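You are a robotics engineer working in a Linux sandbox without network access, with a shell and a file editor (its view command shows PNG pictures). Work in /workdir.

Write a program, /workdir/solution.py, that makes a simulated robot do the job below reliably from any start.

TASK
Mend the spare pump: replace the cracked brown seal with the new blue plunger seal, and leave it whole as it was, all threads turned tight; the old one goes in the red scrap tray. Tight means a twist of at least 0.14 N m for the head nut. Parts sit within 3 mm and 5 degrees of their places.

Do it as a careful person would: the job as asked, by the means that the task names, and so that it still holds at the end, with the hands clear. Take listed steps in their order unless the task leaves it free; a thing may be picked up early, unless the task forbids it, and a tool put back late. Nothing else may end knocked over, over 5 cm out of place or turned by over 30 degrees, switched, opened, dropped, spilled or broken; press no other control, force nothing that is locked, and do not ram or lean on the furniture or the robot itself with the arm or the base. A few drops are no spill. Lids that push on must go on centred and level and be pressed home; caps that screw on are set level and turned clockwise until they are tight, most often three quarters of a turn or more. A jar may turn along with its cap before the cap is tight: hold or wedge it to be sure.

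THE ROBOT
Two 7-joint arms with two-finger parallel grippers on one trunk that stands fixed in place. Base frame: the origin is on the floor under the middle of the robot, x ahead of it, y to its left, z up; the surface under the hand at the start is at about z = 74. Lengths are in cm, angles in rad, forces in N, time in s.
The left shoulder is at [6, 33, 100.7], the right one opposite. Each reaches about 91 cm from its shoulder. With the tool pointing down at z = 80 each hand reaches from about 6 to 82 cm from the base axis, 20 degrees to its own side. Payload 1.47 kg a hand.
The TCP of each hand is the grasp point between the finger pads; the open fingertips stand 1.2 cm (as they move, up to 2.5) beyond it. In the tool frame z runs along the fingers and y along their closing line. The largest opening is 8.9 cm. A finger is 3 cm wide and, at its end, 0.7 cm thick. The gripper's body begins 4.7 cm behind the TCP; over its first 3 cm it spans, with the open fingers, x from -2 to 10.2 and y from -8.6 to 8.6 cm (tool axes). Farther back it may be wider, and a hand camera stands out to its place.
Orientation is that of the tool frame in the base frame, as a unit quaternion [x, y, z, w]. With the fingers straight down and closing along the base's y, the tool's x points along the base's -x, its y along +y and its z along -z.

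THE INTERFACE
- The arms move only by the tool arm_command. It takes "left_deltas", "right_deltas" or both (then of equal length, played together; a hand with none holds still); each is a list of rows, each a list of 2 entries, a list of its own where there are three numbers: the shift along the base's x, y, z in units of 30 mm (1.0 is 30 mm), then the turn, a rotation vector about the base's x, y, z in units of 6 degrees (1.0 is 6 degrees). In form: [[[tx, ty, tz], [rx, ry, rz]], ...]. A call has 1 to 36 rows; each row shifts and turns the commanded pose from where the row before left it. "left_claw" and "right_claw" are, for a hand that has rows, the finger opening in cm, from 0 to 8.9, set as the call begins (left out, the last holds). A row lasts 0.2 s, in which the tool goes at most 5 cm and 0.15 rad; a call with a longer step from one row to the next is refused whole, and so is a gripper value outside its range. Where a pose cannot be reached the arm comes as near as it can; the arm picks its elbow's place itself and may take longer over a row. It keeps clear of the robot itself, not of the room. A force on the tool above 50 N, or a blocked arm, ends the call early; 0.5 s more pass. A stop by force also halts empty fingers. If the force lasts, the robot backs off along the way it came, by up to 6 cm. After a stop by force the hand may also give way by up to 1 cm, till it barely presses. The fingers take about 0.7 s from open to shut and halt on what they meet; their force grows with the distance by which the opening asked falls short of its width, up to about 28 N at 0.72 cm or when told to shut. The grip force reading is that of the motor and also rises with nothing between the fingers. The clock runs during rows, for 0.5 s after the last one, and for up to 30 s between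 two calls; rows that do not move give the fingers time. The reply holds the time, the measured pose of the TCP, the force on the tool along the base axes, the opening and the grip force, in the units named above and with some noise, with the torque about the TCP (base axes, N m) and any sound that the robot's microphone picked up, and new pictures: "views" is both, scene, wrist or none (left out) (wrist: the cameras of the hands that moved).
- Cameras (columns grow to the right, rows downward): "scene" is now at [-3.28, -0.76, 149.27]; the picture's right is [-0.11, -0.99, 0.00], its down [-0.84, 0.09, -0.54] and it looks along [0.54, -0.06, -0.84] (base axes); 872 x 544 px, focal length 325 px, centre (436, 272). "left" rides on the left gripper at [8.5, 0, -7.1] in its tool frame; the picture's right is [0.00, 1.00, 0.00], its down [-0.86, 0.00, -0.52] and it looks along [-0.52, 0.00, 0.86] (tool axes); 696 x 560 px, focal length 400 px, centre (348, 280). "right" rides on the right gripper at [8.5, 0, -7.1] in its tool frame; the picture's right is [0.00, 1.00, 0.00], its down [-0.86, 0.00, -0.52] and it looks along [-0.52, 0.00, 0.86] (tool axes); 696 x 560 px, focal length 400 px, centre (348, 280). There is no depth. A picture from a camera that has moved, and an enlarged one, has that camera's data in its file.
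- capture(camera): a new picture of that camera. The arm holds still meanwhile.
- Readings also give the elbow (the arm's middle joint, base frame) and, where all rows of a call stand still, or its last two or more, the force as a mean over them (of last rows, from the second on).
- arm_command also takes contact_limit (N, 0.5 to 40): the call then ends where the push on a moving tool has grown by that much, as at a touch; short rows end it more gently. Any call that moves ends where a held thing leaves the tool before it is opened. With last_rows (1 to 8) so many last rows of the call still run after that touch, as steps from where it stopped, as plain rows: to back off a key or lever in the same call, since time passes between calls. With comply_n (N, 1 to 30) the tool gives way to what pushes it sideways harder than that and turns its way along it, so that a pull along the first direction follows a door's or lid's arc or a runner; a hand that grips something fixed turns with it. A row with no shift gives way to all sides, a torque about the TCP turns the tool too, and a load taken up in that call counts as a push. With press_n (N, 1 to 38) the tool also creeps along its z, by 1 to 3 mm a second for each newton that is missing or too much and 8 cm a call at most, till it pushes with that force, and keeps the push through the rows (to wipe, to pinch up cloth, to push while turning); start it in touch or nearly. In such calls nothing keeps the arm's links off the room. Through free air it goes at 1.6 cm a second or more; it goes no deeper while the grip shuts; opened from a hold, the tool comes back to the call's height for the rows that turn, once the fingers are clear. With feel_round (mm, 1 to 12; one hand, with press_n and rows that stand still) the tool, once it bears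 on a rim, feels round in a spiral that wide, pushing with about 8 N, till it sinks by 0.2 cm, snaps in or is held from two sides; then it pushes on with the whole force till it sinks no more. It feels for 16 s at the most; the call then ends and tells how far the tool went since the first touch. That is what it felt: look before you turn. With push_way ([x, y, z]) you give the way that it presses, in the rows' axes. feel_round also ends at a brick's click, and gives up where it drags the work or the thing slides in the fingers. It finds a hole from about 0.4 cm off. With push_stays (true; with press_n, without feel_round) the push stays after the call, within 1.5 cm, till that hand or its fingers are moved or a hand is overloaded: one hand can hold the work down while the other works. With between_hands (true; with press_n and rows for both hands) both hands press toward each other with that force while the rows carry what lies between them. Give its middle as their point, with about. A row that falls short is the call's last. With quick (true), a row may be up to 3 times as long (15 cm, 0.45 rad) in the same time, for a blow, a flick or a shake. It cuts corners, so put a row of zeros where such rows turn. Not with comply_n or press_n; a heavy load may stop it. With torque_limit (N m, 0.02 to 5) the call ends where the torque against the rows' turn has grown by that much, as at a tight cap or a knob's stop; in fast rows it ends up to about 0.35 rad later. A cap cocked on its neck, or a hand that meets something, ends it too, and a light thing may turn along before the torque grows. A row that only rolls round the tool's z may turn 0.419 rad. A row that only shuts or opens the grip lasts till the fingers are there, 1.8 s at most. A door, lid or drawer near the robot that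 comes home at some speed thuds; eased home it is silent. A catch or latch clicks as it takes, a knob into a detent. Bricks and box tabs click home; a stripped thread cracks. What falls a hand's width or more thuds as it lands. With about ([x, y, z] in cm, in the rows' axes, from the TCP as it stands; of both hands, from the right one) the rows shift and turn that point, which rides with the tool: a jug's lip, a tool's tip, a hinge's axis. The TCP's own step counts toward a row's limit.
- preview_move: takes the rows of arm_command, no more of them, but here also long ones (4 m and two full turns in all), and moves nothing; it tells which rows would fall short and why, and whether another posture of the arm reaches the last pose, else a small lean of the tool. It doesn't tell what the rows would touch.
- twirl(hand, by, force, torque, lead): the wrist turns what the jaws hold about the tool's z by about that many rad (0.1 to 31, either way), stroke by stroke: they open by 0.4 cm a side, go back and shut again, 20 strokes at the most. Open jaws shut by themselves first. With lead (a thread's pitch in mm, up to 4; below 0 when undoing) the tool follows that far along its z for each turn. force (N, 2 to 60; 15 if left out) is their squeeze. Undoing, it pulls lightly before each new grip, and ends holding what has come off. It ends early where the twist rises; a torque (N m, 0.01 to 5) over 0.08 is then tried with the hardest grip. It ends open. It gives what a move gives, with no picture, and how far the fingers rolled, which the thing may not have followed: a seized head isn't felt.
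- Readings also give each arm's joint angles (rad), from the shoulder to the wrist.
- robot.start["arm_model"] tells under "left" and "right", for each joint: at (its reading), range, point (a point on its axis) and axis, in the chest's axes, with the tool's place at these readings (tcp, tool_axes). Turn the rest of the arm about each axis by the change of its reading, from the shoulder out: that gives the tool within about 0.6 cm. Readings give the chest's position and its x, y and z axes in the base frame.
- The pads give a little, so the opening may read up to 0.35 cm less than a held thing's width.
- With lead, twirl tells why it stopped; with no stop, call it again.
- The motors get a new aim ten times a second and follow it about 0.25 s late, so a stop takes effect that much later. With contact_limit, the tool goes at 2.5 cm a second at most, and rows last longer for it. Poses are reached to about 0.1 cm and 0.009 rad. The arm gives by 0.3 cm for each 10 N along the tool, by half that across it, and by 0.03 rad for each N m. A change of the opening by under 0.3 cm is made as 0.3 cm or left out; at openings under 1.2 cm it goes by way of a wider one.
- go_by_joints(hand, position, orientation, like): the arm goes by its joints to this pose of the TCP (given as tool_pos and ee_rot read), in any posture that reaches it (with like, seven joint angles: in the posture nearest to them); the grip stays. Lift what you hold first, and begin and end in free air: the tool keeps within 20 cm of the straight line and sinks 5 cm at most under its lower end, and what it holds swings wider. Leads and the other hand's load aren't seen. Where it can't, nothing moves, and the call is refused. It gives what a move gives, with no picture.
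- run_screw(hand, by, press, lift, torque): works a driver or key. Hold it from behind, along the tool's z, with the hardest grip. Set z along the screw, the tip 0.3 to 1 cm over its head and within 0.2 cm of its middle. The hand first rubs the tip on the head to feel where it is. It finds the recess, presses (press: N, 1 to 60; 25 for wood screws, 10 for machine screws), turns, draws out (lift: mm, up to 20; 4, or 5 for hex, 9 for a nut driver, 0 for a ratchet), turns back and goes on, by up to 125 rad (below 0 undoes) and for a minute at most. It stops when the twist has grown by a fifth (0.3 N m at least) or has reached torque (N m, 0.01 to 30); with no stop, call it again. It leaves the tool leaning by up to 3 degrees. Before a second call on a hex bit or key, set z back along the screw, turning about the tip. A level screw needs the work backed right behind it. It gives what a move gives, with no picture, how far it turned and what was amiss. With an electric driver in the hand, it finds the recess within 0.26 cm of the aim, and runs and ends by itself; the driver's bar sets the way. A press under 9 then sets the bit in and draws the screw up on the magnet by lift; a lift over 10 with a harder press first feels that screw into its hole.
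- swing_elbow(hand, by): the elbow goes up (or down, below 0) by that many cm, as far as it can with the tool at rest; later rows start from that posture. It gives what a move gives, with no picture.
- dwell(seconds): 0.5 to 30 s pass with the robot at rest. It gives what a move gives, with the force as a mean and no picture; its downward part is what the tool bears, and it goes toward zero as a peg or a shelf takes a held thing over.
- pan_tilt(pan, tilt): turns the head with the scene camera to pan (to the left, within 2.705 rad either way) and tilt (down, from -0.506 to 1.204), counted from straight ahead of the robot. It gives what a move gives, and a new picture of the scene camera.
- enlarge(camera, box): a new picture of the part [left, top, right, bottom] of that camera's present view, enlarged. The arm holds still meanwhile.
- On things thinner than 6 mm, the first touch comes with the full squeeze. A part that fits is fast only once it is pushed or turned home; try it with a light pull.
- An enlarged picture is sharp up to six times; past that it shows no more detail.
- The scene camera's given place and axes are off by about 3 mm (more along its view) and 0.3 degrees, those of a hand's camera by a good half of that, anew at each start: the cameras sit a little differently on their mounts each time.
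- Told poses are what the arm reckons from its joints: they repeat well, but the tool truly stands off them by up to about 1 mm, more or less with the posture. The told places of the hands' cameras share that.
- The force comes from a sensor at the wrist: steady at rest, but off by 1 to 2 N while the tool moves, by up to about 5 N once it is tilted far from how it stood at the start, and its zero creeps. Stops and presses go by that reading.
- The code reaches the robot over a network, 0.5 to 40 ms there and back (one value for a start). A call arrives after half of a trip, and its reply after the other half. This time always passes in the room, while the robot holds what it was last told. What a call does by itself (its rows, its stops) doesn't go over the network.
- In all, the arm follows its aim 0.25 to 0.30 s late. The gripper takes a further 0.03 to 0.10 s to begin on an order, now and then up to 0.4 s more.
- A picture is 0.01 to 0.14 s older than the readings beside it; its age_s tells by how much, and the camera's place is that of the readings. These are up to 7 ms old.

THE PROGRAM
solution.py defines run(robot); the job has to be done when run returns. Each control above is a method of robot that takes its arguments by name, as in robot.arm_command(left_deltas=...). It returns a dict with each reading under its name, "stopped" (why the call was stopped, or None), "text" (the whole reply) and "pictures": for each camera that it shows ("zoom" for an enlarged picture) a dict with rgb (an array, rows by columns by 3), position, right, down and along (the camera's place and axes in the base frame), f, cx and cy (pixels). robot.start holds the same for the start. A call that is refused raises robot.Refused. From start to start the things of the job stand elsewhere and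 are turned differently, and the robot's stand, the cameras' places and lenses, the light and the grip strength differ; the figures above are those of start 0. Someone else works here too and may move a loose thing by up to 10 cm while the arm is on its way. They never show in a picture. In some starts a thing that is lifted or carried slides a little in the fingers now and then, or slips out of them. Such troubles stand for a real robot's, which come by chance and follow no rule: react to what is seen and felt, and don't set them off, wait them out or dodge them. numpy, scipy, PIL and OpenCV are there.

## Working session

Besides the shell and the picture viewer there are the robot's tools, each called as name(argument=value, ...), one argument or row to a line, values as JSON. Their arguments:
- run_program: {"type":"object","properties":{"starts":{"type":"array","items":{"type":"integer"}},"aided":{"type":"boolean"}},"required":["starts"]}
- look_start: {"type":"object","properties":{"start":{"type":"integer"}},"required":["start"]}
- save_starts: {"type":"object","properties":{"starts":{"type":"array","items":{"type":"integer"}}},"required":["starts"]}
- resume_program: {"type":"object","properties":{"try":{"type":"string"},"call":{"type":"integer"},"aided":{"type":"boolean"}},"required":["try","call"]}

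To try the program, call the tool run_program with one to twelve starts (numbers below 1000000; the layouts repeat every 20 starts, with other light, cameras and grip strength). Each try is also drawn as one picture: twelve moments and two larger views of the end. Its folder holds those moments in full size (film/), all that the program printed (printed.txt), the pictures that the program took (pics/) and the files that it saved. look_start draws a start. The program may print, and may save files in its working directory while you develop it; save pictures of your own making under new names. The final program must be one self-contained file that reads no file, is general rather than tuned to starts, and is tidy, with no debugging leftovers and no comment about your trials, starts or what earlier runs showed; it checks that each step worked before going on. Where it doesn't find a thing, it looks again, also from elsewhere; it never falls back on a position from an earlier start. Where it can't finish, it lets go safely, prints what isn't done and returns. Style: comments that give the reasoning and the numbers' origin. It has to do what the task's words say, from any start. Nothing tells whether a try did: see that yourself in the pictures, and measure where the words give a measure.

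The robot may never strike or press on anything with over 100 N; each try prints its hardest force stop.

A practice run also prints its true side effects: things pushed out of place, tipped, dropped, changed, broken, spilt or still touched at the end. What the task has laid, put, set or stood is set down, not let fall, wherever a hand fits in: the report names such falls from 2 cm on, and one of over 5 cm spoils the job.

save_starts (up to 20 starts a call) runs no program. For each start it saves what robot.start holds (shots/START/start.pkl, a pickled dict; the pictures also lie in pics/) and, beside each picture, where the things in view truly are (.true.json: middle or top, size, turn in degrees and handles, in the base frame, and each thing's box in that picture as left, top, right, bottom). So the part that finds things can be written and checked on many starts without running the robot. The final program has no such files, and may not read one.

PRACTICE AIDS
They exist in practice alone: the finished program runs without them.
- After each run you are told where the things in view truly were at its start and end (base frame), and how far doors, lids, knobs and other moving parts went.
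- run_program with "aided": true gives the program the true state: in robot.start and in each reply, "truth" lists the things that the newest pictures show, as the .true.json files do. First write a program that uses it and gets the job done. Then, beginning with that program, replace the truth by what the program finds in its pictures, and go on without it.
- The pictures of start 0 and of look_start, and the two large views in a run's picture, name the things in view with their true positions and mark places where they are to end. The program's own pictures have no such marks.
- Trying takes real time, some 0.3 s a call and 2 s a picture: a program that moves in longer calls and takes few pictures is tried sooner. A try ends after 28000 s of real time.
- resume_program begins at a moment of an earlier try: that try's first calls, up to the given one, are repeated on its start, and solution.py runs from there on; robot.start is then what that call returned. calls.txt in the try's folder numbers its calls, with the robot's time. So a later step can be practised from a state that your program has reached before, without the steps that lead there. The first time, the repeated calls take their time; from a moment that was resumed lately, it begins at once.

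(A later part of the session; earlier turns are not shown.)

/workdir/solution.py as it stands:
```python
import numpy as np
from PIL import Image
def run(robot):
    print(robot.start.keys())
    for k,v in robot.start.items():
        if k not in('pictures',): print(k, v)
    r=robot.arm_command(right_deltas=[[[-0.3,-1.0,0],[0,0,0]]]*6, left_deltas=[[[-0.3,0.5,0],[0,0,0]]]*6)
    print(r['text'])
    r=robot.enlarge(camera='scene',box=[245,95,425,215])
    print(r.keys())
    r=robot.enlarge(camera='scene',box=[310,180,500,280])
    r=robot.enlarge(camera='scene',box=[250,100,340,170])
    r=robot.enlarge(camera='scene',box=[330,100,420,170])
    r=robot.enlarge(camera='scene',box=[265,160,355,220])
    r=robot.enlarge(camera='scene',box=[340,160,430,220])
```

View /tmp/a.png

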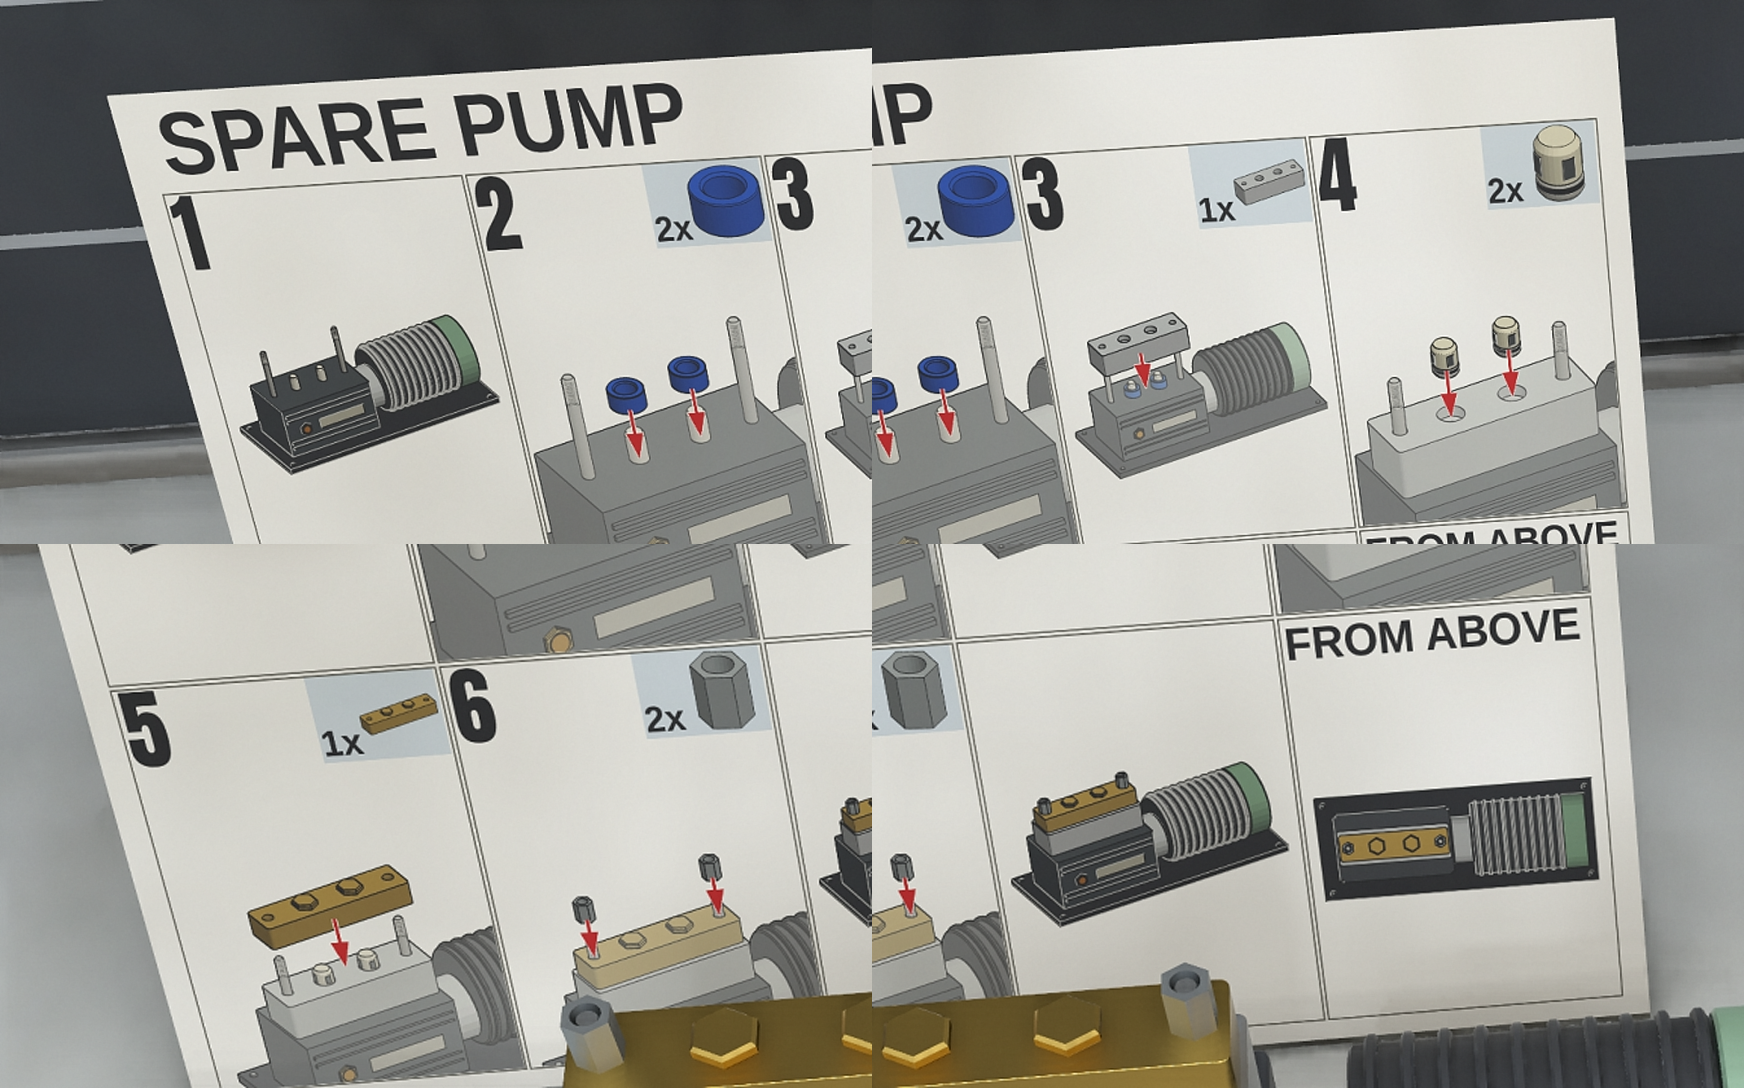

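View /tmp/s0.png

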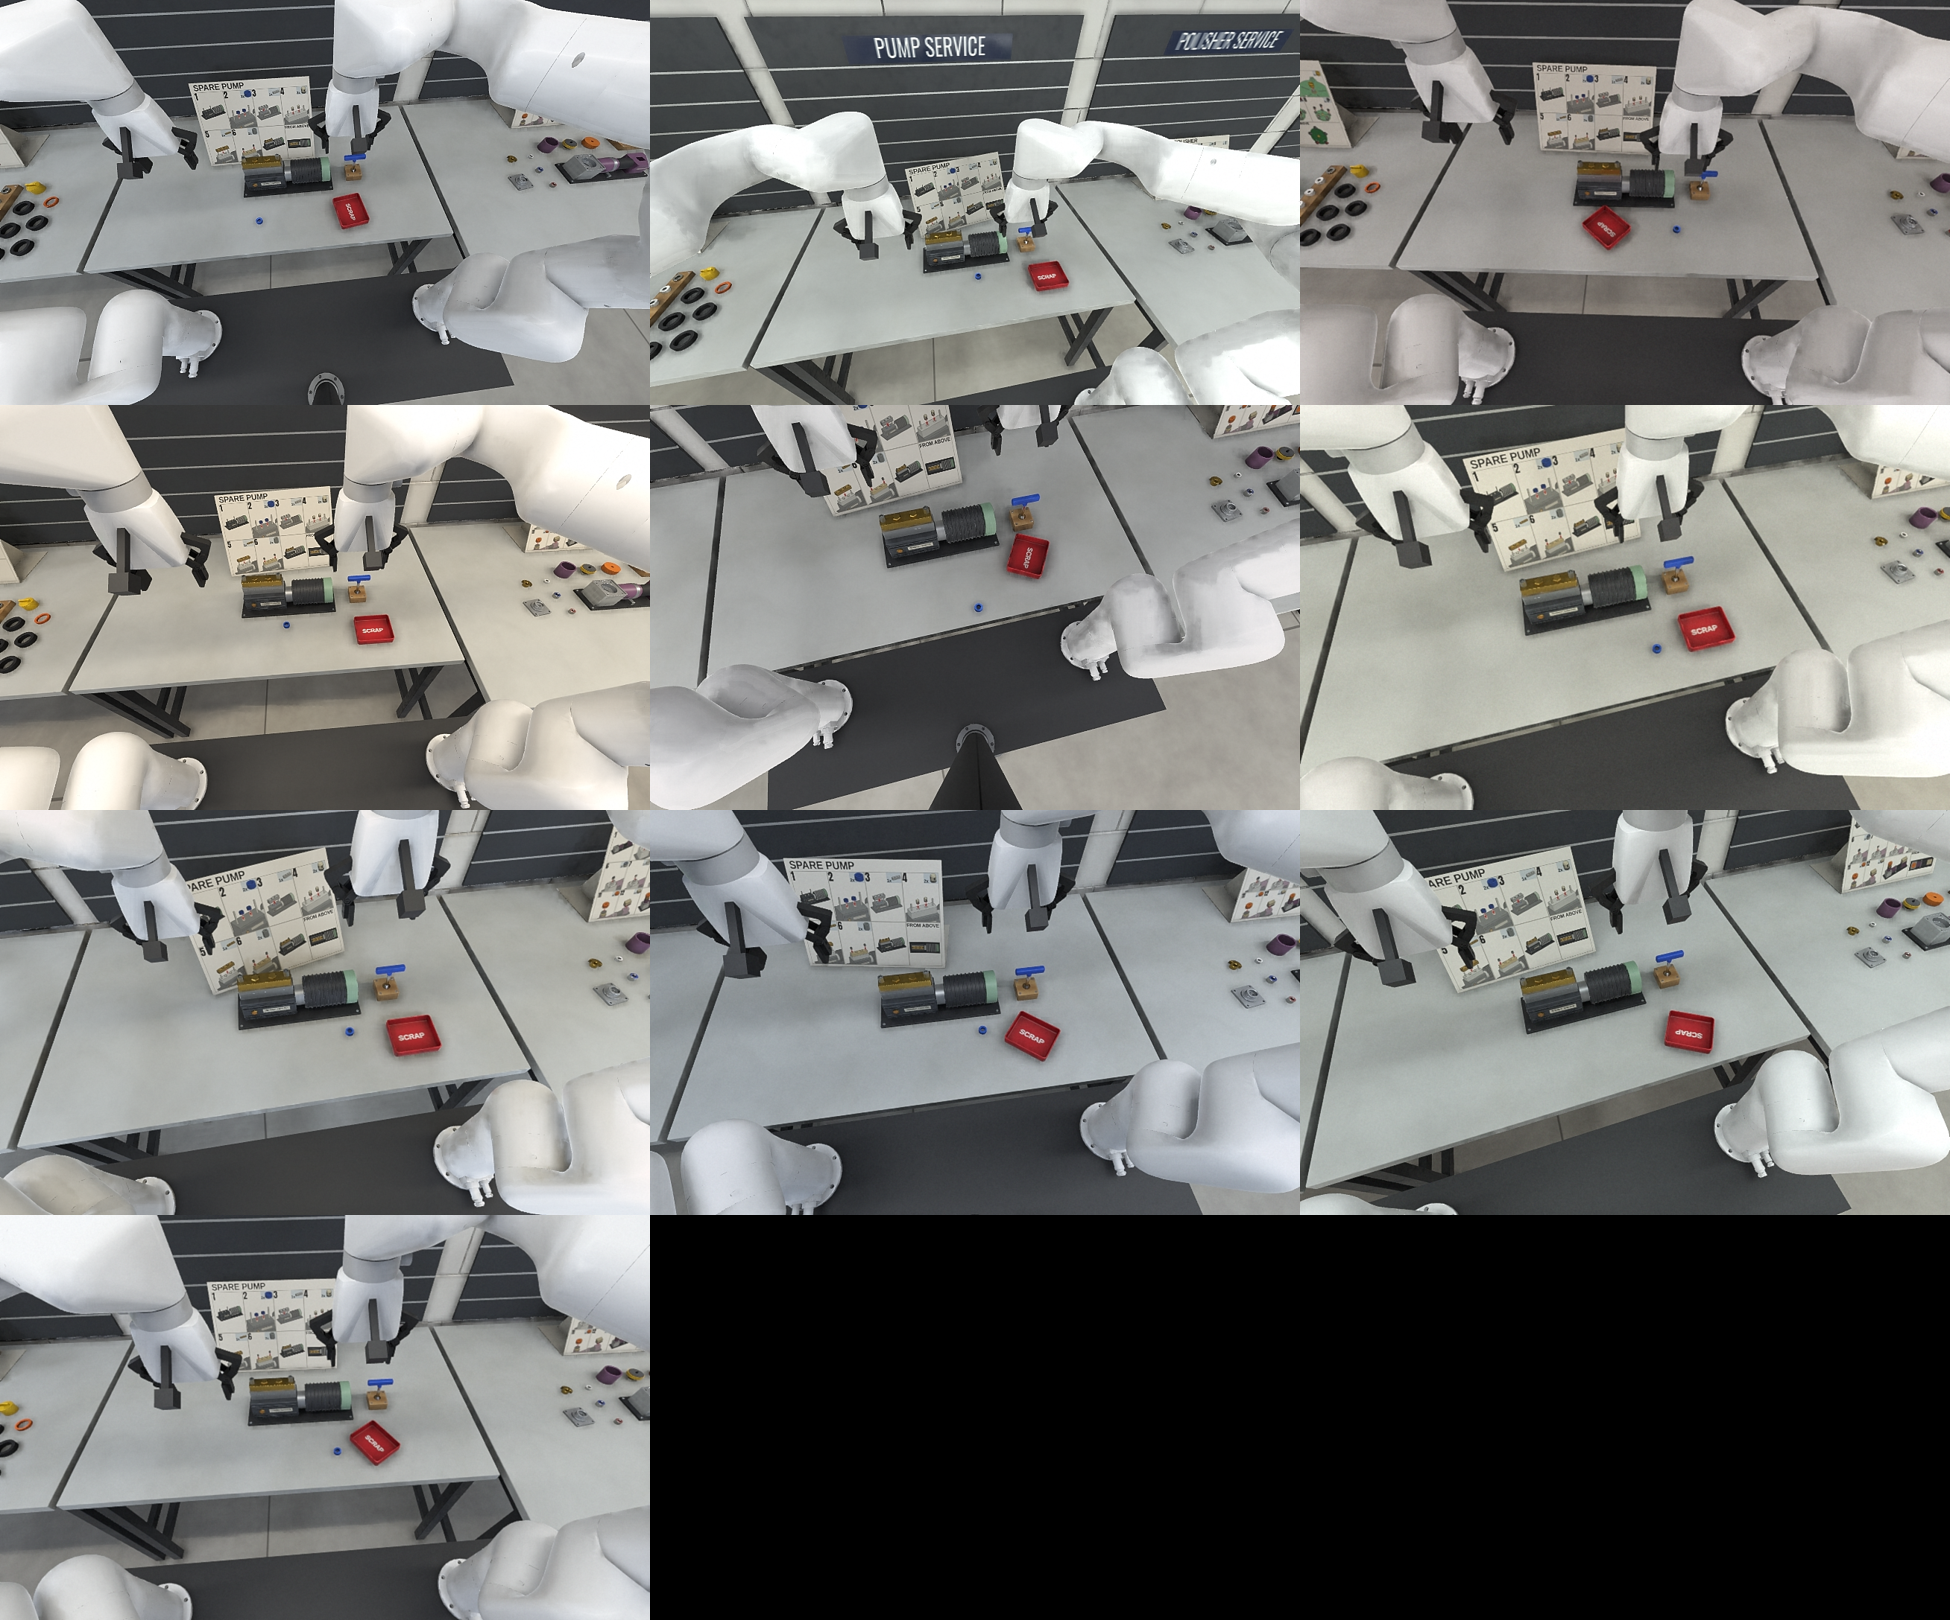

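View /tmp/s1.png

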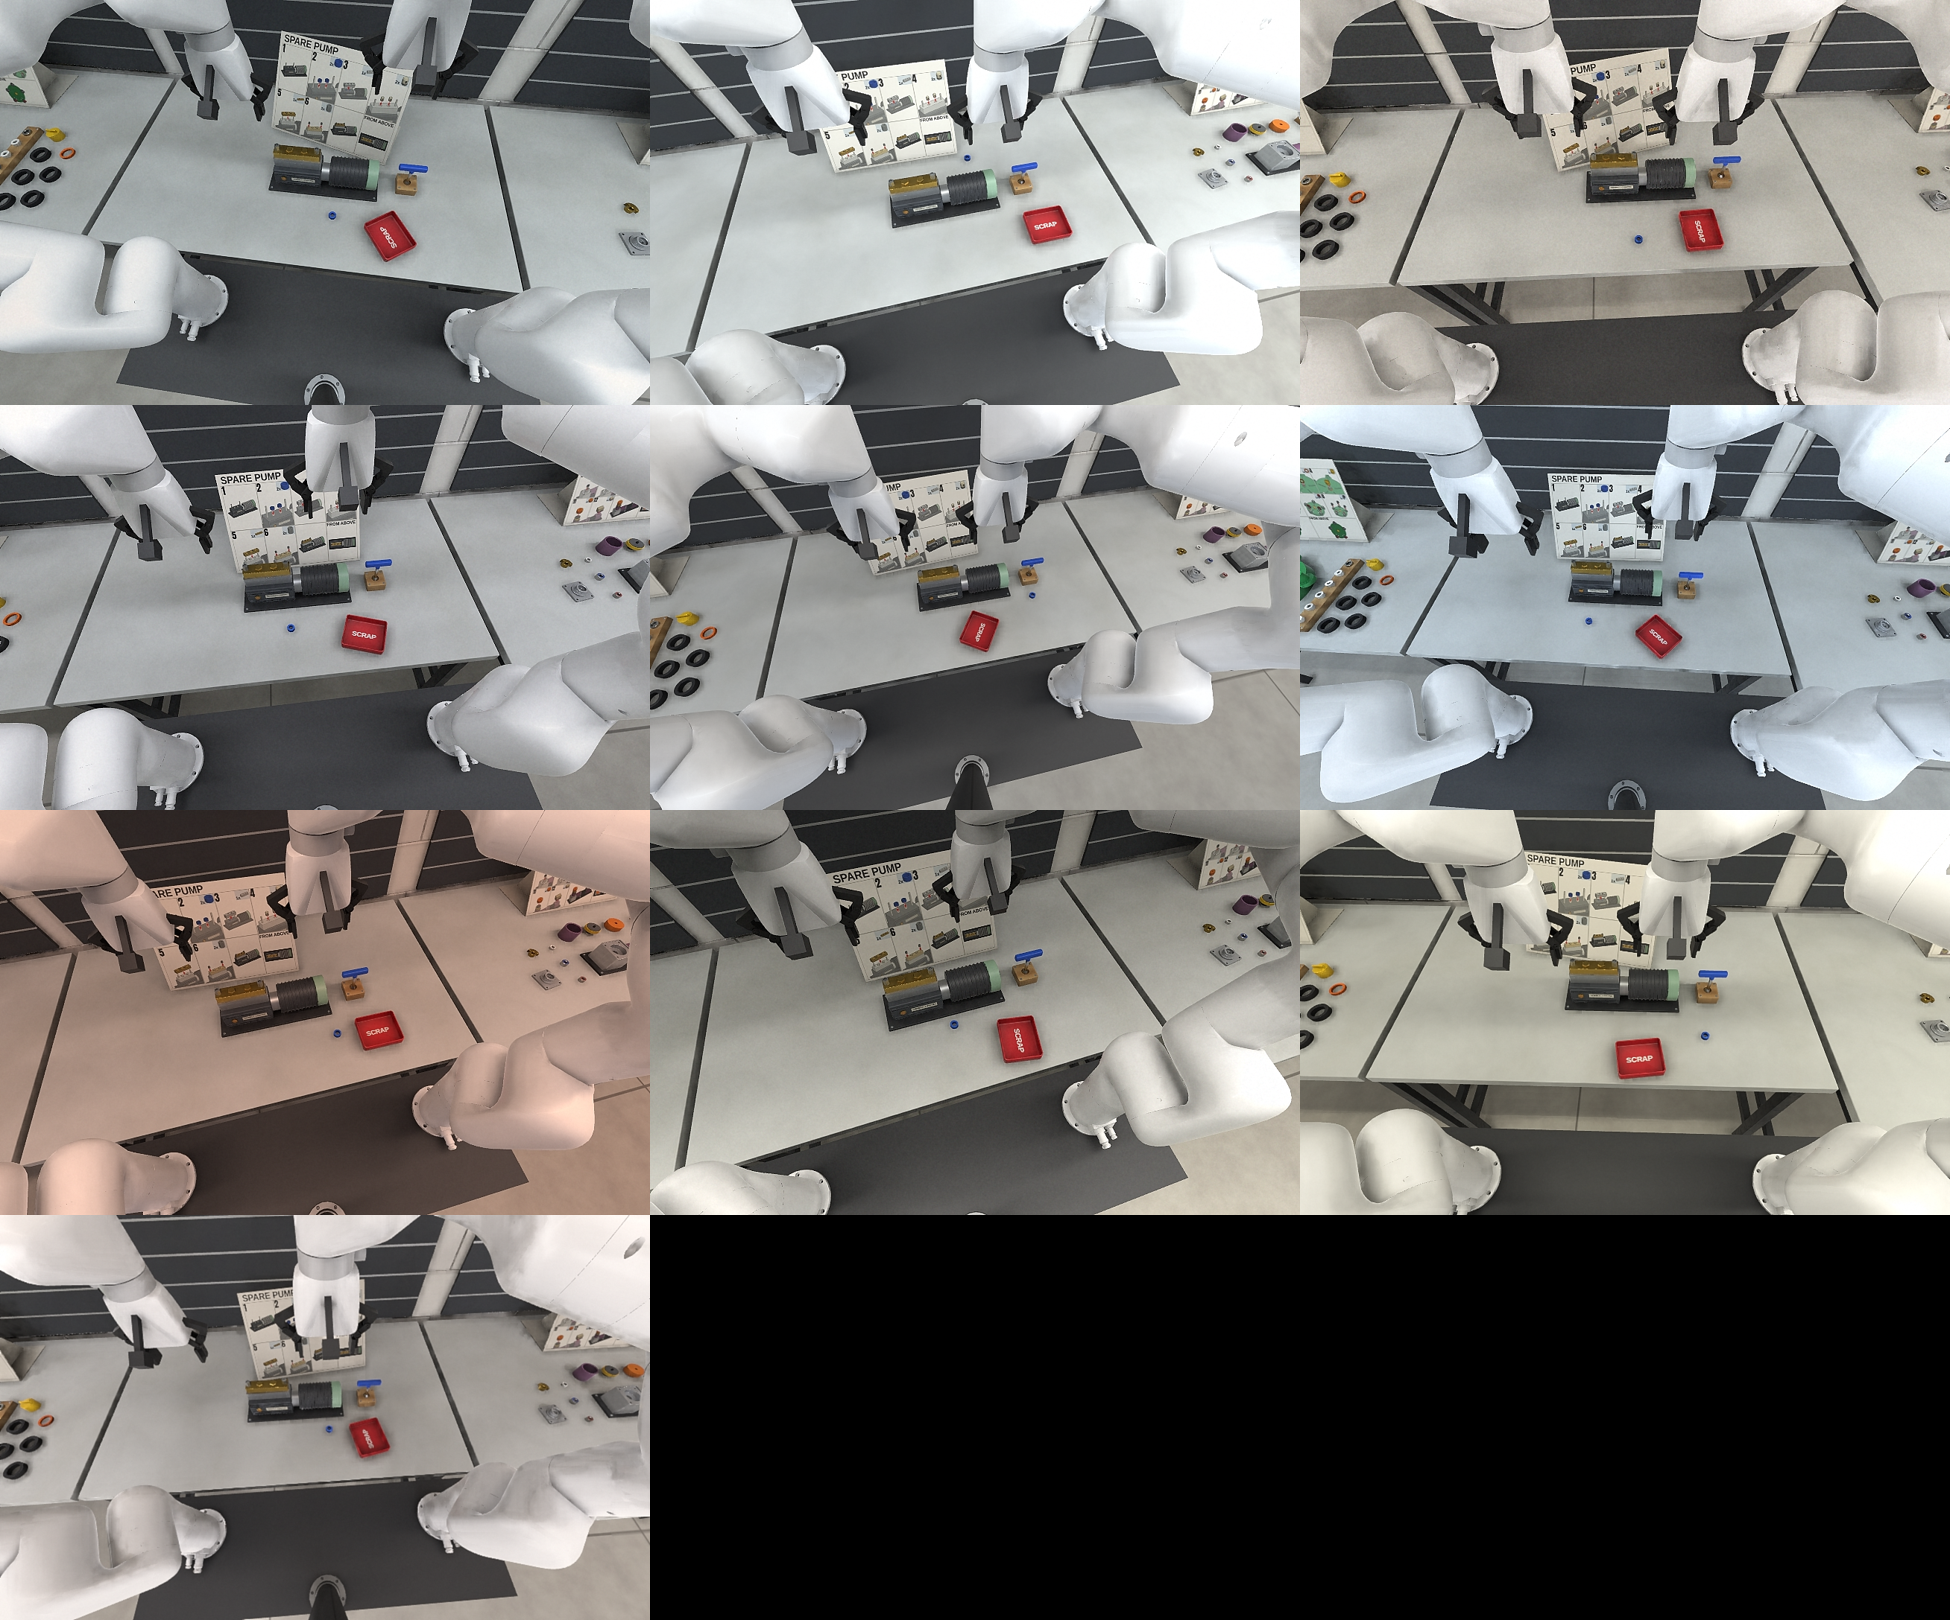

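```bash
mkdir -p /workdir/dev; cd /workdir; cat > dev/lib0.py <<'E'
import numpy as np, math
from scipy.spatial.transform import Rotation as Rot
DOWN=np.array([[-1.,0,0],[0,1,0],[0,0,-1]])
def down(yaw): return Rot.from_euler('z',yaw,degrees=True).as_matrix()@DOWN
class Arm:
    def __init__(s,robot,side):
        s.r=robot; s.side=side; s.last=robot.start
    def g(s,k): return np.array(s.last[s.side+'_'+k])
    @property
    def pos(s): return s.g('tool_pos')
    @property
    def R(s): return Rot.from_quat(s.g('ee_rot')).as_matrix()
    def take(s,r,tag=''):
        s.last=r
        e=Rot.from_matrix(s.R@DOWN.T).as_euler('zyx',degrees=True)
        extra=[l for l in r['text'].split('\n') if not l.startswith(('left','right','chest','head','time_s'))]
        print(tag,'t',r['time_s'],'p',s.pos,'e',e.round(1),'F',s.g('contact_force'),'T',s.g('wrist_torque'),'o',s.g('opening'),s.g('finger_force'),'stop',r['stopped'],extra)
        return r
    def rows(s,rows,claw=None,tag='',**k):
        k[s.side+'_deltas']=rows
        if claw is not None: k[s.side+'_claw']=claw
        return s.take(s.r.arm_command(**k),tag)
    def move(s,p,R=None,step=3.0,rstep=0.14,claw=None,**k):
        d=np.array(p,float)-s.pos
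        w=np.zeros(3) if R is None else Rot.from_matrix(R@s.R.T).as_rotvec()
        n=max(1,math.ceil(np.linalg.norm(d)/step),math.ceil(np.linalg.norm(w)/rstep))
        row=[(d/n/3).tolist(),(np.degrees(w)/n/6).tolist()]
        while n>0:
            m=min(n,36); r=s.rows([row]*m,claw,**k); n-=m
            if r['stopped']: break
        return r
    def by(s,d,**k): return s.move(s.pos+np.array(d,float),**k)
    def claw(s,o,**k): return s.rows([[[0,0,0],[0,0,0]]],o,**k)
    def twirl(s,**k): return s.take(s.r.twirl(hand=s.side,**k),'twirl')
    def dwell(s,t=0.5): return s.take(s.r.dwell(seconds=t),'dwell')
    def pic(s): 
        r=s.r.capture(camera=s.side); return r
def truth(r):
    for t in r.get('truth',[]): print('   ',t['name'],t.get('centre'),t['size'],t.get('yaw'),t.get('tilt'),t.get('foot_top_z'))
E
cat > dev/e1.py <<'E'
def run(robot):
    import os
    print(os.getcwd(), os.path.exists('/workdir/dev/lib0.py'))
    L=Arm(robot,'left'); R=Arm(robot,'right')
    R.move([35,-30,109])
    L.last=R.last
    L.move([42,32,82],down(0))
    for o in (8.9,6.0,4.2,3.2,2.2,1.3,0.0):
        L.claw(o)
        L.move([42,32,77.3])
        L.by([0,0,-3],step=0.1,contact_limit=3,tag='touch %s'%o)
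        L.dwell()
        L.move([42,32,79])
        L.pic()
    L.move([42,32,98],claw=3.0)
    L.move([56.5,20.6,98],down(0))
    L.pic()
    L.move([56.5,20.6,92],down(0))
    L.pic()
    print(L.last['text'])
    L.move([56.5,20.6,89.8],down(0),step=0.5)
    L.pic()
    L.claw(0)
    L.pic()
    r=L.twirl(by=-3,lead=-1.25,force=40)
    print(r['text'])
    truth(L.pic())
E
cat dev/lib0.py dev/e1.py > solution.py
```

```text
(no output)
```

run_program(
  starts=[0],
  aided=true,
)

```text
start 0: the program ran to its end; ended at 71 s after 55 calls; force stops 0; side effects: none; picture: runs/003_start0/film.png
truly, at the start (base frame, cm): blue plunger seal middle [39.6, 17.8, 74.5], turned -154.0 degrees; seal case middle [56.5, 15.0, 83.4], turned -90.0 degrees; brass pump head middle [56.5, 15.0, 86.2], turned -90.0 degrees; head nut middle [56.5, 20.6, 87.8], turned -90.0 degrees; head nut middle [56.5, 9.4, 87.8], turned -90.0 degrees; red scrap tray top [39.8, -14.2, 74.4], turned -171.0 degrees; tee socket wrench middle [57.0, -18.0, 79.5], turned -90.0 degrees; red scrap tray middle [39.8, -14.2, 75.3], turned -171.0 degrees
truly, at the end (base frame, cm): blue plunger seal middle [39.6, 17.8, 74.5], turned -154.0 degrees; seal case middle [56.5, 15.0, 83.4], turned -90.0 degrees; brass pump head middle [56.5, 15.0, 86.2], turned -90.0 degrees; head nut middle [56.5, 20.6, 87.9], turned 82.0 degrees; head nut middle [56.5, 9.4, 87.8], turned -90.0 degrees; red scrap tray top [39.8, -14.2, 74.4], turned -171.0 degrees; pump leaflet middle [76.8, 16.9, 87.3], turned -90.0 degrees; tee socket wrench middle [57.0, -18.0, 79.5], turned -90.0 degrees; red scrap tray middle [39.8, -14.2, 75.3], turned -171.0 degrees
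-0.754, -1.696, 1.873, -0.789, 1.264, -2.368]
left_elbow: [22.62, 46.09, 121.58]
right_tool_pos: [35.01, -29.98, 109.03]
right_ee_rot: [0.0, 1.0, 0.0, 0.0]
right_contact_force: [-0.2, -0.6, -0.1]
right_wrist_torque: [0.09, -0.02, 0.0]
right_opening: 8.87
right_finger_force: 0.0
right_joint angles: [0.67, -0.695, -0.372, 2.236, -0.236, 1.566, -2.763]
right_elbow: [-4.61, -43.79, 126.31]
left joints allow a turn about the tool's z of: [0.873, -5.76]
chest position: [-0.01, -0.02, 100.72]
chest axes: [[1.0, 0.0, 0.0], [0.0, 1.0, 0.0], [0.0, 0.0, 1.0]]
head pan, tilt: [-0.108, 1.0]
 t 59.1 p [56.46 20.56 89.85] e [ 0.  -0.1  0.2] F [ 0.  -0.4  0.3] T [0.06 0.   0.  ] o 3.0 0.1 stop None []
 t 60.3 p [56.46 20.6  89.85] e [ 0.  -0.1  0.3] F [-0.5  1.4  0.2] T [-0.03 -0.02  0.  ] o 1.27 28.1 stop None []
twirl t 71.2 p [56.52 20.59 89.88] e [1.717e+02 1.000e-01 1.000e-01] F [ 0.1 -0.2  0.2] T [0.03 0.02 0.01] o 2.13 0.0 stop None ['fingers rolled: -3.002', 'strokes: 2']
time_s: 71.2
left_tool_pos: [56.52, 20.59, 89.88]
left_ee_rot: [0.997, -0.072, -0.001, -0.001]
left_contact_force: [0.1, -0.2, 0.2]
left_mean force: [0.07, -0.07, 0.15]
left_wrist_torque: [0.03, 0.02, 0.01]
left_opening: 2.13
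left_finger_force: 0.0
left_joint angles: [2.484, -0.408, -2.138, 1.93, -0.407, 1.023, 0.382]
left_elbow: [19.99, 38.21, 126.5]
right_tool_pos: [35.01, -29.98, 109.03]
right_ee_rot: [0.0, 1.0, 0.0, 0.0]
right_contact_force: [-0.1, -0.5, -0.2]
right_mean force: [-0.14, -0.53, -0.16]
right_wrist_torque: [0.08, -0.01, 0.0]
right_opening: 8.87
right_finger_force: 0.1
right_joint angles: [0.67, -0.695, -0.372, 2.236, -0.236, 1.566, -2.763]
right_elbow: [-4.61, -43.79, 126.31]
chest position: [-0.01, -0.02, 100.72]
chest axes: [[1.0, 0.0, 0.0], [0.0, 1.0, 0.0], [0.0, 0.0, 1.0]]
head pan, tilt: [-0.108, 1.0]
fingers rolled: -3.002
strokes: 2
    blue plunger seal [39.6, 17.8, 74.5] [2.2, 2.1, 1.1] -154.0 0 [74.0, 75.1]
    seal case [56.5, 15.0, 83.4] [13.6, 4.2, 3.2] -90.0 0 [81.8, 85.0]
    brass pump head [56.5, 15.0, 86.2] [13.2, 3.2, 2.5] -90.0 0 [85.0, 87.5]
    head nut [56.5, 20.6, 87.9] [1.3, 1.5, 1.6] 82.0 0 [87.1, 88.7]
    head nut [56.5, 9.4, 87.8] [1.3, 1.5, 1.6] -90.0 0 [87.0, 88.6]
    red scrap tray None [11.0, 9.0] -171.0 None None
    pump leaflet [76.8, 16.9, 87.3] [42.0, 19.3, 26.5] -90.0 0 [74.0, 100.5]
    tee socket wrench [57.0, -18.0, 79.5] [8.0, 2.2, 10.3] -90.0 0 [74.4, 84.7]
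    red scrap tray [39.8, -14.2, 75.3] [12.0, 10.0, 2.6] -171.0 0 [74.0, 76.6]
```

```bash
cd /workdir; grep -v -E '^(left|right|chest|head|time)' runs/003_start0/printed.txt | head -50 | cut -c1-220; ls runs/003_start0/pics | grep png; cat > dev/mont.py <<'E'
import sys,glob
from PIL import Image, ImageDraw
# usage: mont.py cols width files...
cols=int(sys.argv[1]); w=int(sys.argv[2]); fs=sys.argv[3:]
ims=[Image.open(f).convert('RGB') for f in fs]
h=max(int(i.size[1]*w/i.size[0]) for i in ims)
W=Image.new('RGB',(cols*w,h*((len(ims)+cols-1)//cols)))
for k,(i,f) in enumerate(zip(ims,fs)):
    i=i.resize((w,int(i.size[1]*w/i.size[0])),Image.LANCZOS)
    ImageDraw.Draw(i).text((4,4),'/'.join(f.split('/')[-3:]),fill=(255,0,255))
    W.paste(i,((k%cols)*w,(k//cols)*h))
W.save('/tmp/a.png')
E
python3 dev/mont.py 3 560 $(ls runs/003_start0/pics/*left.png | tail -6)
```

```text
/workdir/runs/003_start0 True
 t 2.0 p [ 34.98 -30.02 109.  ] e [0.  0.  0.2] F [ 0.2 -0.3 -0.4] T [0.05 0.03 0.  ] o 8.87 0.0 stop None []
 t 4.8 p [41.9  31.99 82.01] e [ 0.   0.1 -0. ] F [0. 0. 0.] T [ 0.    0.   -0.01] o 8.87 0.2 stop None []
 t 5.5 p [42.01 32.   82.01] e [ 0.  0. -0.] F [-0.1  0.   0.2] T [ 0.   -0.01  0.  ] o 8.87 0.2 stop None []
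 t 6.5 p [41.94 31.99 77.25] e [ 0.   0.1 -0. ] F [-0.2  0.1  0.1] T [-0.02 -0.03  0.01] o 8.87 0.1 stop None []
touch 8.9 t 11.7 p [42.02 31.98 75.21] e [ 0.  0. -0.] F [ 0.  -0.1  0.3] T [ 0.   -0.01  0.01] o 8.87 0.1 stop stopped in row 23 (left hand): the force on the tool changed by as much as was asked; the commanded pose now
dwell t 12.7 p [42.02 31.99 75.21] e [ 0.  0. -0.] F [-0.1 -0.1  0.4] T [ 0.01 -0.02  0.  ] o 8.87 0.2 stop None []
 t 13.7 p [41.9  32.01 78.98] e [ 0.  0. -0.] F [-0.1 -0.2  0. ] T [ 0.04 -0.02 -0.02] o 8.87 0.0 stop None []
 t 14.9 p [41.99 31.94 79.  ] e [ 0.  0. -0.] F [0.1 0.  0.1] T [ 0.01  0.01 -0.02] o 6.0 0.2 stop None []
 t 15.7 p [41.99 32.03 77.25] e [ 0.   0.1 -0. ] F [0.1 0.  0. ] T [ 0.    0.02 -0.01] o 6.0 0.0 stop None []
touch 6.0 t 19.1 p [42.   32.07 76.11] e [ 0.  0. -0.] F [0.1 0.  0. ] T [0.01 0.02 0.01] o 6.0 0.0 stop stopped in row 15 (left hand): the force on the tool changed by as much as was asked; the commanded pose now lies o
dwell t 20.1 p [41.99 32.07 76.11] e [ 0.  0. -0.] F [ 0.  -0.2  0.2] T [0.03 0.   0.01] o 6.0 0.0 stop None []
 t 20.9 p [41.91 31.97 78.94] e [ 0.  -0.1 -0. ] F [ 0.  -0.2  0.1] T [0.03 0.01 0.  ] o 6.0 0.1 stop None []
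 t 21.9 p [41.92 31.96 78.94] e [ 0.  -0.1 -0. ] F [0.1 0.  0.1] T [ 0.    0.03 -0.01] o 4.2 0.0 stop None []
 t 22.7 p [42.08 32.04 77.31] e [ 0.  0. -0.] F [ 0.  -0.3  0.2] T [ 0.05  0.   -0.01] o 4.2 0.0 stop None []
touch 4.2 t 25.6 p [42.08 32.06 76.39] e [ 0.  0. -0.] F [0.  0.  0.3] T [0.01 0.01 0.  ] o 4.2 0.1 stop stopped in row 12 (left hand): the force on the tool changed by as much as was asked; the commanded pose now lies o
dwell t 26.7 p [42.07 32.06 76.39] e [ 0.  -0.1 -0. ] F [-0.1 -0.2  0.3] T [ 0.03 -0.01  0.  ] o 4.2 0.0 stop None []
 t 27.4 p [42.   31.99 78.96] e [ 0.  -0.1 -0. ] F [-0.3  0.  -0.1] T [ 0.   -0.05  0.  ] o 4.2 0.1 stop None []
 t 28.4 p [41.99 31.98 78.95] e [ 0.  -0.1 -0. ] F [ 0.  -0.1  0.2] T [0.02 0.   0.  ] o 3.19 0.0 stop None []
 t 29.2 p [42.02 31.99 77.35] e [ 0.  0. -0.] F [0.1 0.3 0.1] T [-0.03  0.03  0.01] o 3.19 0.1 stop None []
touch 3.2 t 31.9 p [42.01 31.99 76.47] e [ 0.  -0.1 -0. ] F [0.2 0.  0.4] T [0.01 0.02 0.  ] o 3.19 0.0 stop stopped in row 11 (left hand): the force on the tool changed by as much as was asked; the commanded pose now li
dwell t 33.0 p [42.   31.99 76.47] e [ 0.  -0.1 -0. ] F [0.2 0.  0.4] T [0.   0.02 0.  ] o 3.19 0.2 stop None []
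 t 33.7 p [42.02 32.02 79.05] e [ 0.  -0.2 -0. ] F [ 0.3 -0.3  0.5] T [ 0.05  0.05 -0.01] o 3.19 0.0 stop None []
 t 34.8 p [42.01 32.   79.04] e [-0.1 -0.1 -0. ] F [0.  0.  0.2] T [0.01 0.   0.  ] o 2.2 0.0 stop None []
 t 35.5 p [42.   32.   77.22] e [-0.1 -0.1 -0. ] F [0.3 0.  0.2] T [ 0.    0.04 -0.01] o 2.2 0.0 stop None []
touch 2.2 t 38.0 p [42.05 32.03 76.52] e [ 0.  -0.1 -0. ] F [ 0.1 -0.1  0.4] T [0.03 0.01 0.  ] o 2.2 0.0 stop stopped in row 10 (left hand): the force on the tool changed by as much as was asked; the commanded pose now 
dwell t 39.1 p [42.04 32.03 76.52] e [-0.1 -0.1 -0. ] F [ 0.1 -0.1  0.2] T [0.02 0.01 0.  ] o 2.2 0.1 stop None []
 t 39.8 p [41.94 31.92 79.02] e [-0.1 -0.2 -0. ] F [ 0.  -0.3  0.3] T [ 0.04  0.01 -0.01] o 2.2 0.0 stop None []
 t 40.8 p [41.96 32.01 79.02] e [-0.1 -0.2 -0. ] F [ 0.  -0.1  0.1] T [0.01 0.   0.  ] o 1.27 0.1 stop None []
 t 41.6 p [41.97 32.02 77.28] e [-0.1 -0.2 -0. ] F [ 0.  -0.2  0.3] T [0.03 0.   0.  ] o 1.27 0.0 stop None []
touch 1.3 t 44.1 p [41.99 32.02 76.52] e [-0.1 -0.2 -0. ] F [0.1 0.  0.5] T [0.   0.   0.01] o 1.27 0.0 stop stopped in row 10 (left hand): the force on the tool changed by as much as was asked; the commanded pose now li
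dwell t 45.1 p [41.98 32.02 76.52] e [-0.1 -0.2 -0. ] F [ 0.  -0.1  0.5] T [ 0.01 -0.01  0.01] o 1.27 0.0 stop None []
 t 45.9 p [41.99 31.94 79.03] e [-0.1 -0.1 -0. ] F [ 0.3 -0.1  0.4] T [0.02 0.05 0.  ] o 1.27 0.0 stop None []
 t 46.9 p [42.   31.93 78.92] e [-0.1 -0.   0.1] F [0.1 0.  0. ] T [-0.01  0.02  0.  ] o 0.0 23.0 stop None []
 t 47.7 p [42.06 32.01 77.41] e [-0.1 -0.   0.1] F [ 0.  -0.1  0.1] T [0.02 0.   0.01] o 0.0 22.7 stop None []
touch 0.0 t 50.5 p [42.06 32.05 76.43] e [-0.1 -0.   0.1] F [-0.1  0.1  0.5] T [-0.01  0.    0.  ] o 0.0 22.9 stop stopped in row 12 (left hand): the force on the tool changed by as much as was asked; the commanded pose 
dwell t 51.5 p [42.06 32.06 76.43] e [-0.1 -0.   0.1] F [-0.1 -0.1  0.3] T [0. 0. 0.] o 0.0 22.4 stop None []
 t 52.3 p [41.99 31.96 79.02] e [-0.1 -0.1  0.1] F [0.2 0.1 0.3] T [-0.01  0.04  0.  ] o 0.0 23.0 stop None []
 t 54.3 p [41.97 32.03 97.98] e [-0.1 -0.2 -0. ] F [0.2 0.1 0.1] T [0.   0.03 0.01] o 3.0 0.0 stop None []
 t 56.3 p [56.56 20.61 97.95] e [-0.   0.5  0.2] F [ 0.2 -0.2  0.5] T [ 0.02  0.04 -0.01] o 3.0 0.0 stop None []
 t 57.5 p [56.47 20.69 91.96] e [-0.  -0.1 -0.3] F [-0.1  0.1  0.2] T [ 0.   -0.03  0.01] o 3.0 0.1 stop None []
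 t 59.1 p [56.46 20.56 89.85] e [ 0.  -0.1  0.2] F [ 0.  -0.4  0.3] T [0.06 0.   0.  ] o 3.0 0.1 stop None []
 t 60.3 p [56.46 20.6  89.85] e [ 0.  -0.1  0.3] F [-0.5  1.4  0.2] T [-0.03 -0.02  0.  ] o 1.27 28.1 stop None []
twirl t 71.2 p [56.52 20.59 89.88] e [1.717e+02 1.000e-01 1.000e-01] F [ 0.1 -0.2  0.2] T [0.03 0.02 0.01] o 2.13 0.0 stop None ['fingers rolled: -3.002', 'strokes: 2']
fingers rolled: -3.002
strokes: 2
    blue plunger seal [39.6, 17.8, 74.5] [2.2, 2.1, 1.1] -154.0 0 [74.0, 75.1]
    seal case [56.5, 15.0, 83.4] [13.6, 4.2, 3.2] -90.0 0 [81.8, 85.0]
    brass pump head [56.5, 15.0, 86.2] [13.2, 3.2, 2.5] -90.0 0 [85.0, 87.5]
    head nut [56.5, 20.6, 87.9] [1.3, 1.5, 1.6] 82.0 0 [87.1, 88.7]
000_left.png
000_right.png
000_scene.png
010_left.png
017_left.png
024_left.png
031_left.png
038_left.png
045_left.png
052_left.png
056_left.png
058_left.png
060_left.png
062_left.png
065_left.png
```

View /tmp/a.png

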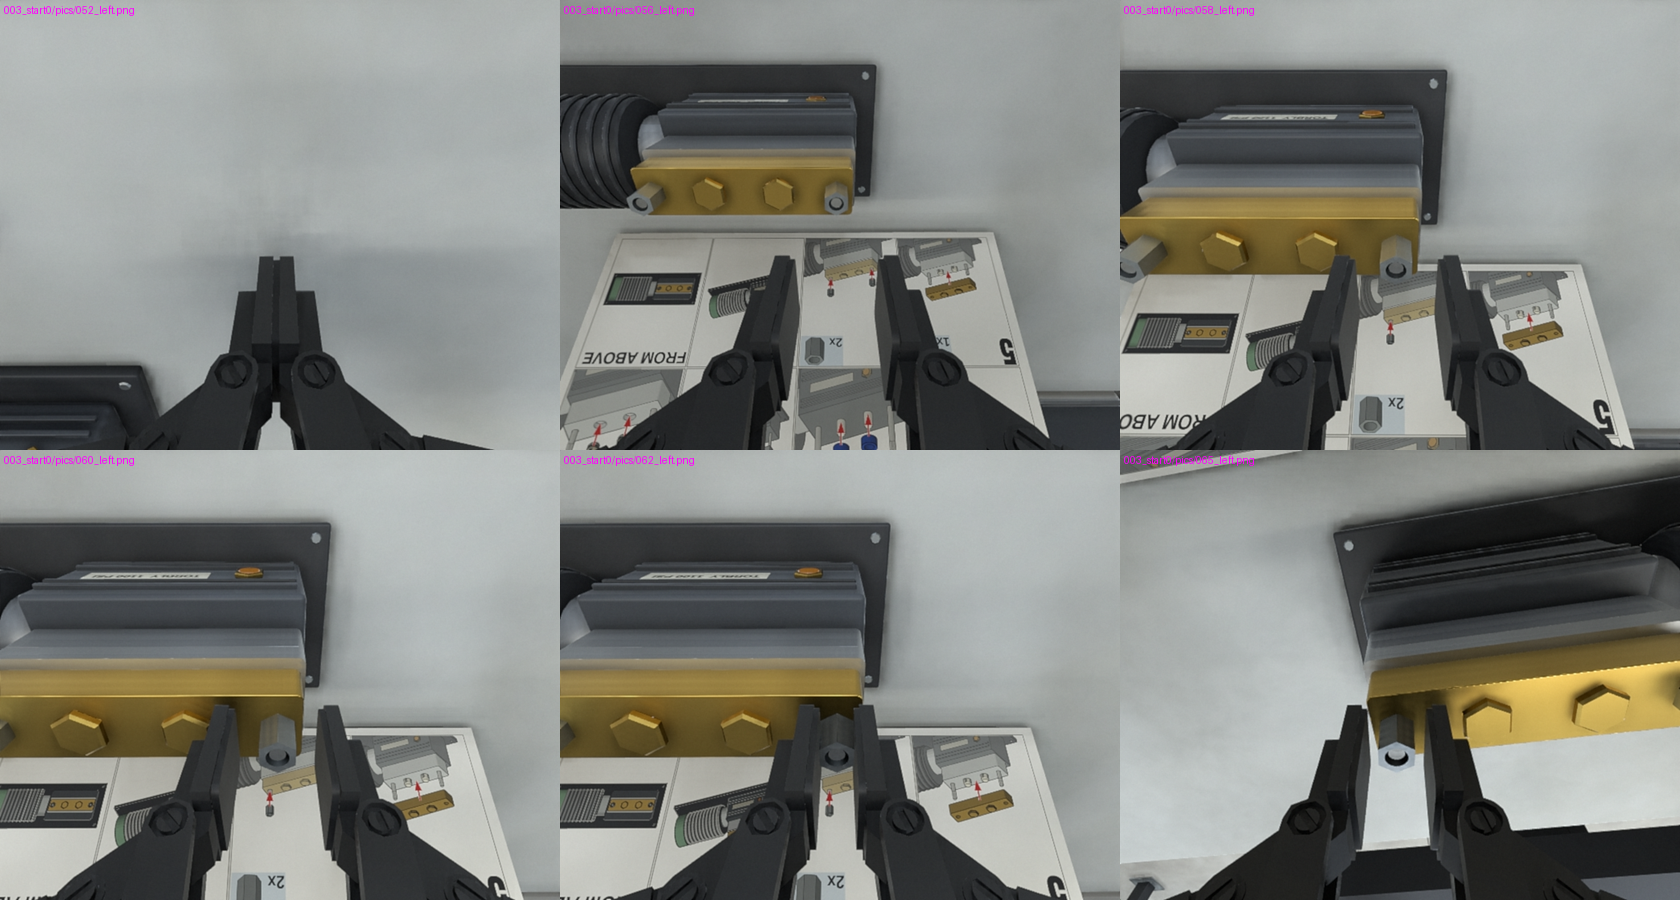

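```bash
cd /workdir; tail -8 runs/003_start0/calls.txt; grep -m1 'touch 8.9' runs/003_start0/printed.txt; cat > dev/e2.py <<'E'
def run(robot):
    L=Arm(robot,'left')
    for i in range(6):
        r=L.twirl(by=-12,lead=-1.25,force=20)
        print(r['left_joint angles'])
        p=L.pic()
        for t in p['truth']:
            if t['name']=='head nut': print(t)
        if r['stopped'] or r['left_finger_force']>5: break
    L.by([0,0,3],step=0.3,contact_limit=5)
    truth(L.pic())
E
cat dev/lib0.py dev/e2.py > solution.py
```

```text
48 57.5 s arm_command
49 57.5 s capture
50 59.1 s arm_command
51 59.1 s capture
52 60.3 s arm_command
53 60.3 s capture
54 71.2 s twirl
55 71.2 s capture
touch 8.9 t 11.7 p [42.02 31.98 75.21] e [ 0.  0. -0.] F [ 0.  -0.1  0.3] T [ 0.   -0.01  0.01] o 8.87 0.1 stop stopped in row 23 (left hand): the force on the tool changed by as much as was asked; the commanded pose now lies on the row's line, as far along as the tool got ["stopped in row 23 (left hand): the force on the tool changed by as much as was asked; the commanded pose now lies on the row's line, as far along as the tool got"]
```

resume_program(
  try="003_start0",
  call=54,
  aided=true,
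)

```text
start 0: the program ran to its end; ended at 242 s after 8 calls; force stops 0; side effects: pump nut1 is still touched; picture: runs/004_start0/film.png
truly, at the start (base frame, cm): blue plunger seal middle [39.6, 17.8, 74.5], turned -154.0 degrees; seal case middle [56.5, 15.0, 83.4], turned -90.0 degrees; brass pump head middle [56.5, 15.0, 86.2], turned -90.0 degrees; head nut middle [56.5, 20.6, 87.8], turned -90.0 degrees; head nut middle [56.5, 9.4, 87.8], turned -90.0 degrees; red scrap tray top [39.8, -14.2, 74.4], turned -171.0 degrees; tee socket wrench middle [57.0, -18.0, 79.5], turned -90.0 degrees; red scrap tray middle [39.8, -14.2, 75.3], turned -171.0 degrees
truly, at the end (base frame, cm): blue plunger seal middle [39.6, 17.8, 74.5], turned -154.0 degrees; seal case middle [56.5, 15.0, 83.4], turned -90.0 degrees; brass pump head middle [56.5, 15.0, 86.2], turned -90.0 degrees; head nut middle [56.5, 20.5, 92.0], turned -15.0 degrees; head nut middle [56.5, 9.4, 87.8], turned -90.0 degrees; red scrap tray top [39.8, -14.2, 74.4], turned -171.0 degrees; pump leaflet middle [76.8, 16.9, 87.3], turned -90.0 degrees; tee socket wrench middle [57.0, -18.0, 79.5], turned -90.0 degrees; red scrap tray middle [39.8, -14.2, 75.3], turned -171.0 degrees
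twirl t 132.7 p [56.53 20.57 90.18] e [139.5  -0.    0.4] F [ 0.  -0.1  0.2] T [0.01 0.01 0.01] o 2.13 0.1 stop None ['fingers rolled: -12.008', 'strokes: 6']
[2.234, -0.867, -1.665, 1.876, -0.911, 1.309, 0.138]
{'name': 'head nut', 'centre': [56.5, 20.6, 88.1], 'size': [1.3, 1.5, 1.6], 'yaw': 49.0, 'tilt': 0, 'foot_top_z': [87.3, 88.9]}
{'name': 'head nut', 'centre': [56.5, 9.4, 87.8], 'size': [1.3, 1.5, 1.6], 'yaw': -90.0, 'tilt': 0, 'foot_top_z': [87.0, 88.6]}
twirl t 183.3 p [56.52 20.58 90.38] e [-73.2   0.3   0.1] F [ 0.  -0.2  0.1] T [0.03 0.01 0.  ] o 2.13 0.0 stop None ['fingers rolled: -12.008', 'strokes: 5']
[2.407, -0.464, -2.035, 1.913, -0.473, 1.068, 2.435]
{'name': 'head nut', 'centre': [56.5, 20.6, 88.3], 'size': [1.3, 1.5, 1.6], 'yaw': 16.0, 'tilt': 0, 'foot_top_z': [87.5, 89.1]}
{'name': 'head nut', 'centre': [56.5, 9.4, 87.8], 'size': [1.3, 1.5, 1.6], 'yaw': -90.0, 'tilt': 0, 'foot_top_z': [87.0, 88.6]}
twirl t 239.1 p [56.44 20.57 91.18] e [-105.4    0.4   -0. ] F [-0.2 -0.2 -0.1] T [ 0.03 -0.02  0.  ] o 1.27 27.9 stop it has come off its thread and is still held ['fingers rolled: -12.008', 'strokes: 5', 'stopped: it has come off its thread and is still held']
[2.339, -0.518, -1.934, 1.897, -0.539, 1.115, 1.918]
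{'name': 'head nut', 'centre': [56.5, 20.6, 89.1], 'size': [1.3, 1.5, 1.6], 'yaw': -15.0, 'tilt': 1, 'foot_top_z': [88.3, 89.9]}
{'name': 'head nut', 'centre': [56.5, 9.4, 87.8], 'size': [1.3, 1.5, 1.6], 'yaw': -90.0, 'tilt': 0, 'foot_top_z': [87.0, 88.6]}
 t 241.7 p [56.47 20.54 94.19] e [-105.4    0.4   -0. ] F [-0.1 -0.4 -0.1] T [0.07 0.01 0.  ] o 1.27 27.9 stop None []
    blue plunger seal [39.6, 17.8, 74.5] [2.2, 2.1, 1.1] -154.0 0 [74.0, 75.1]
    seal case [56.5, 15.0, 83.4] [13.6, 4.2, 3.2] -90.0 0 [81.8, 85.0]
    brass pump head [56.5, 15.0, 86.2] [13.2, 3.2, 2.5] -90.0 0 [85.0, 87.5]
    head nut [56.5, 20.5, 92.0] [1.3, 1.5, 1.6] -15.0 1 [91.2, 92.9]
    head nut [56.5, 9.4, 87.8] [1.3, 1.5, 1.6] -90.0 0 [87.0, 88.6]
    red scrap tray None [11.0, 9.0] -171.0 None None
    pump leaflet [76.8, 16.9, 87.3] [42.0, 19.3, 26.5] -90.0 0 [74.0, 100.5]
    tee socket wrench [57.0, -18.0, 79.5] [8.0, 2.2, 10.3] -90.0 0 [74.4, 84.7]
    red scrap tray [39.8, -14.2, 75.3] [12.0, 10.0, 2.6] -171.0 0 [74.0, 76.6]
```

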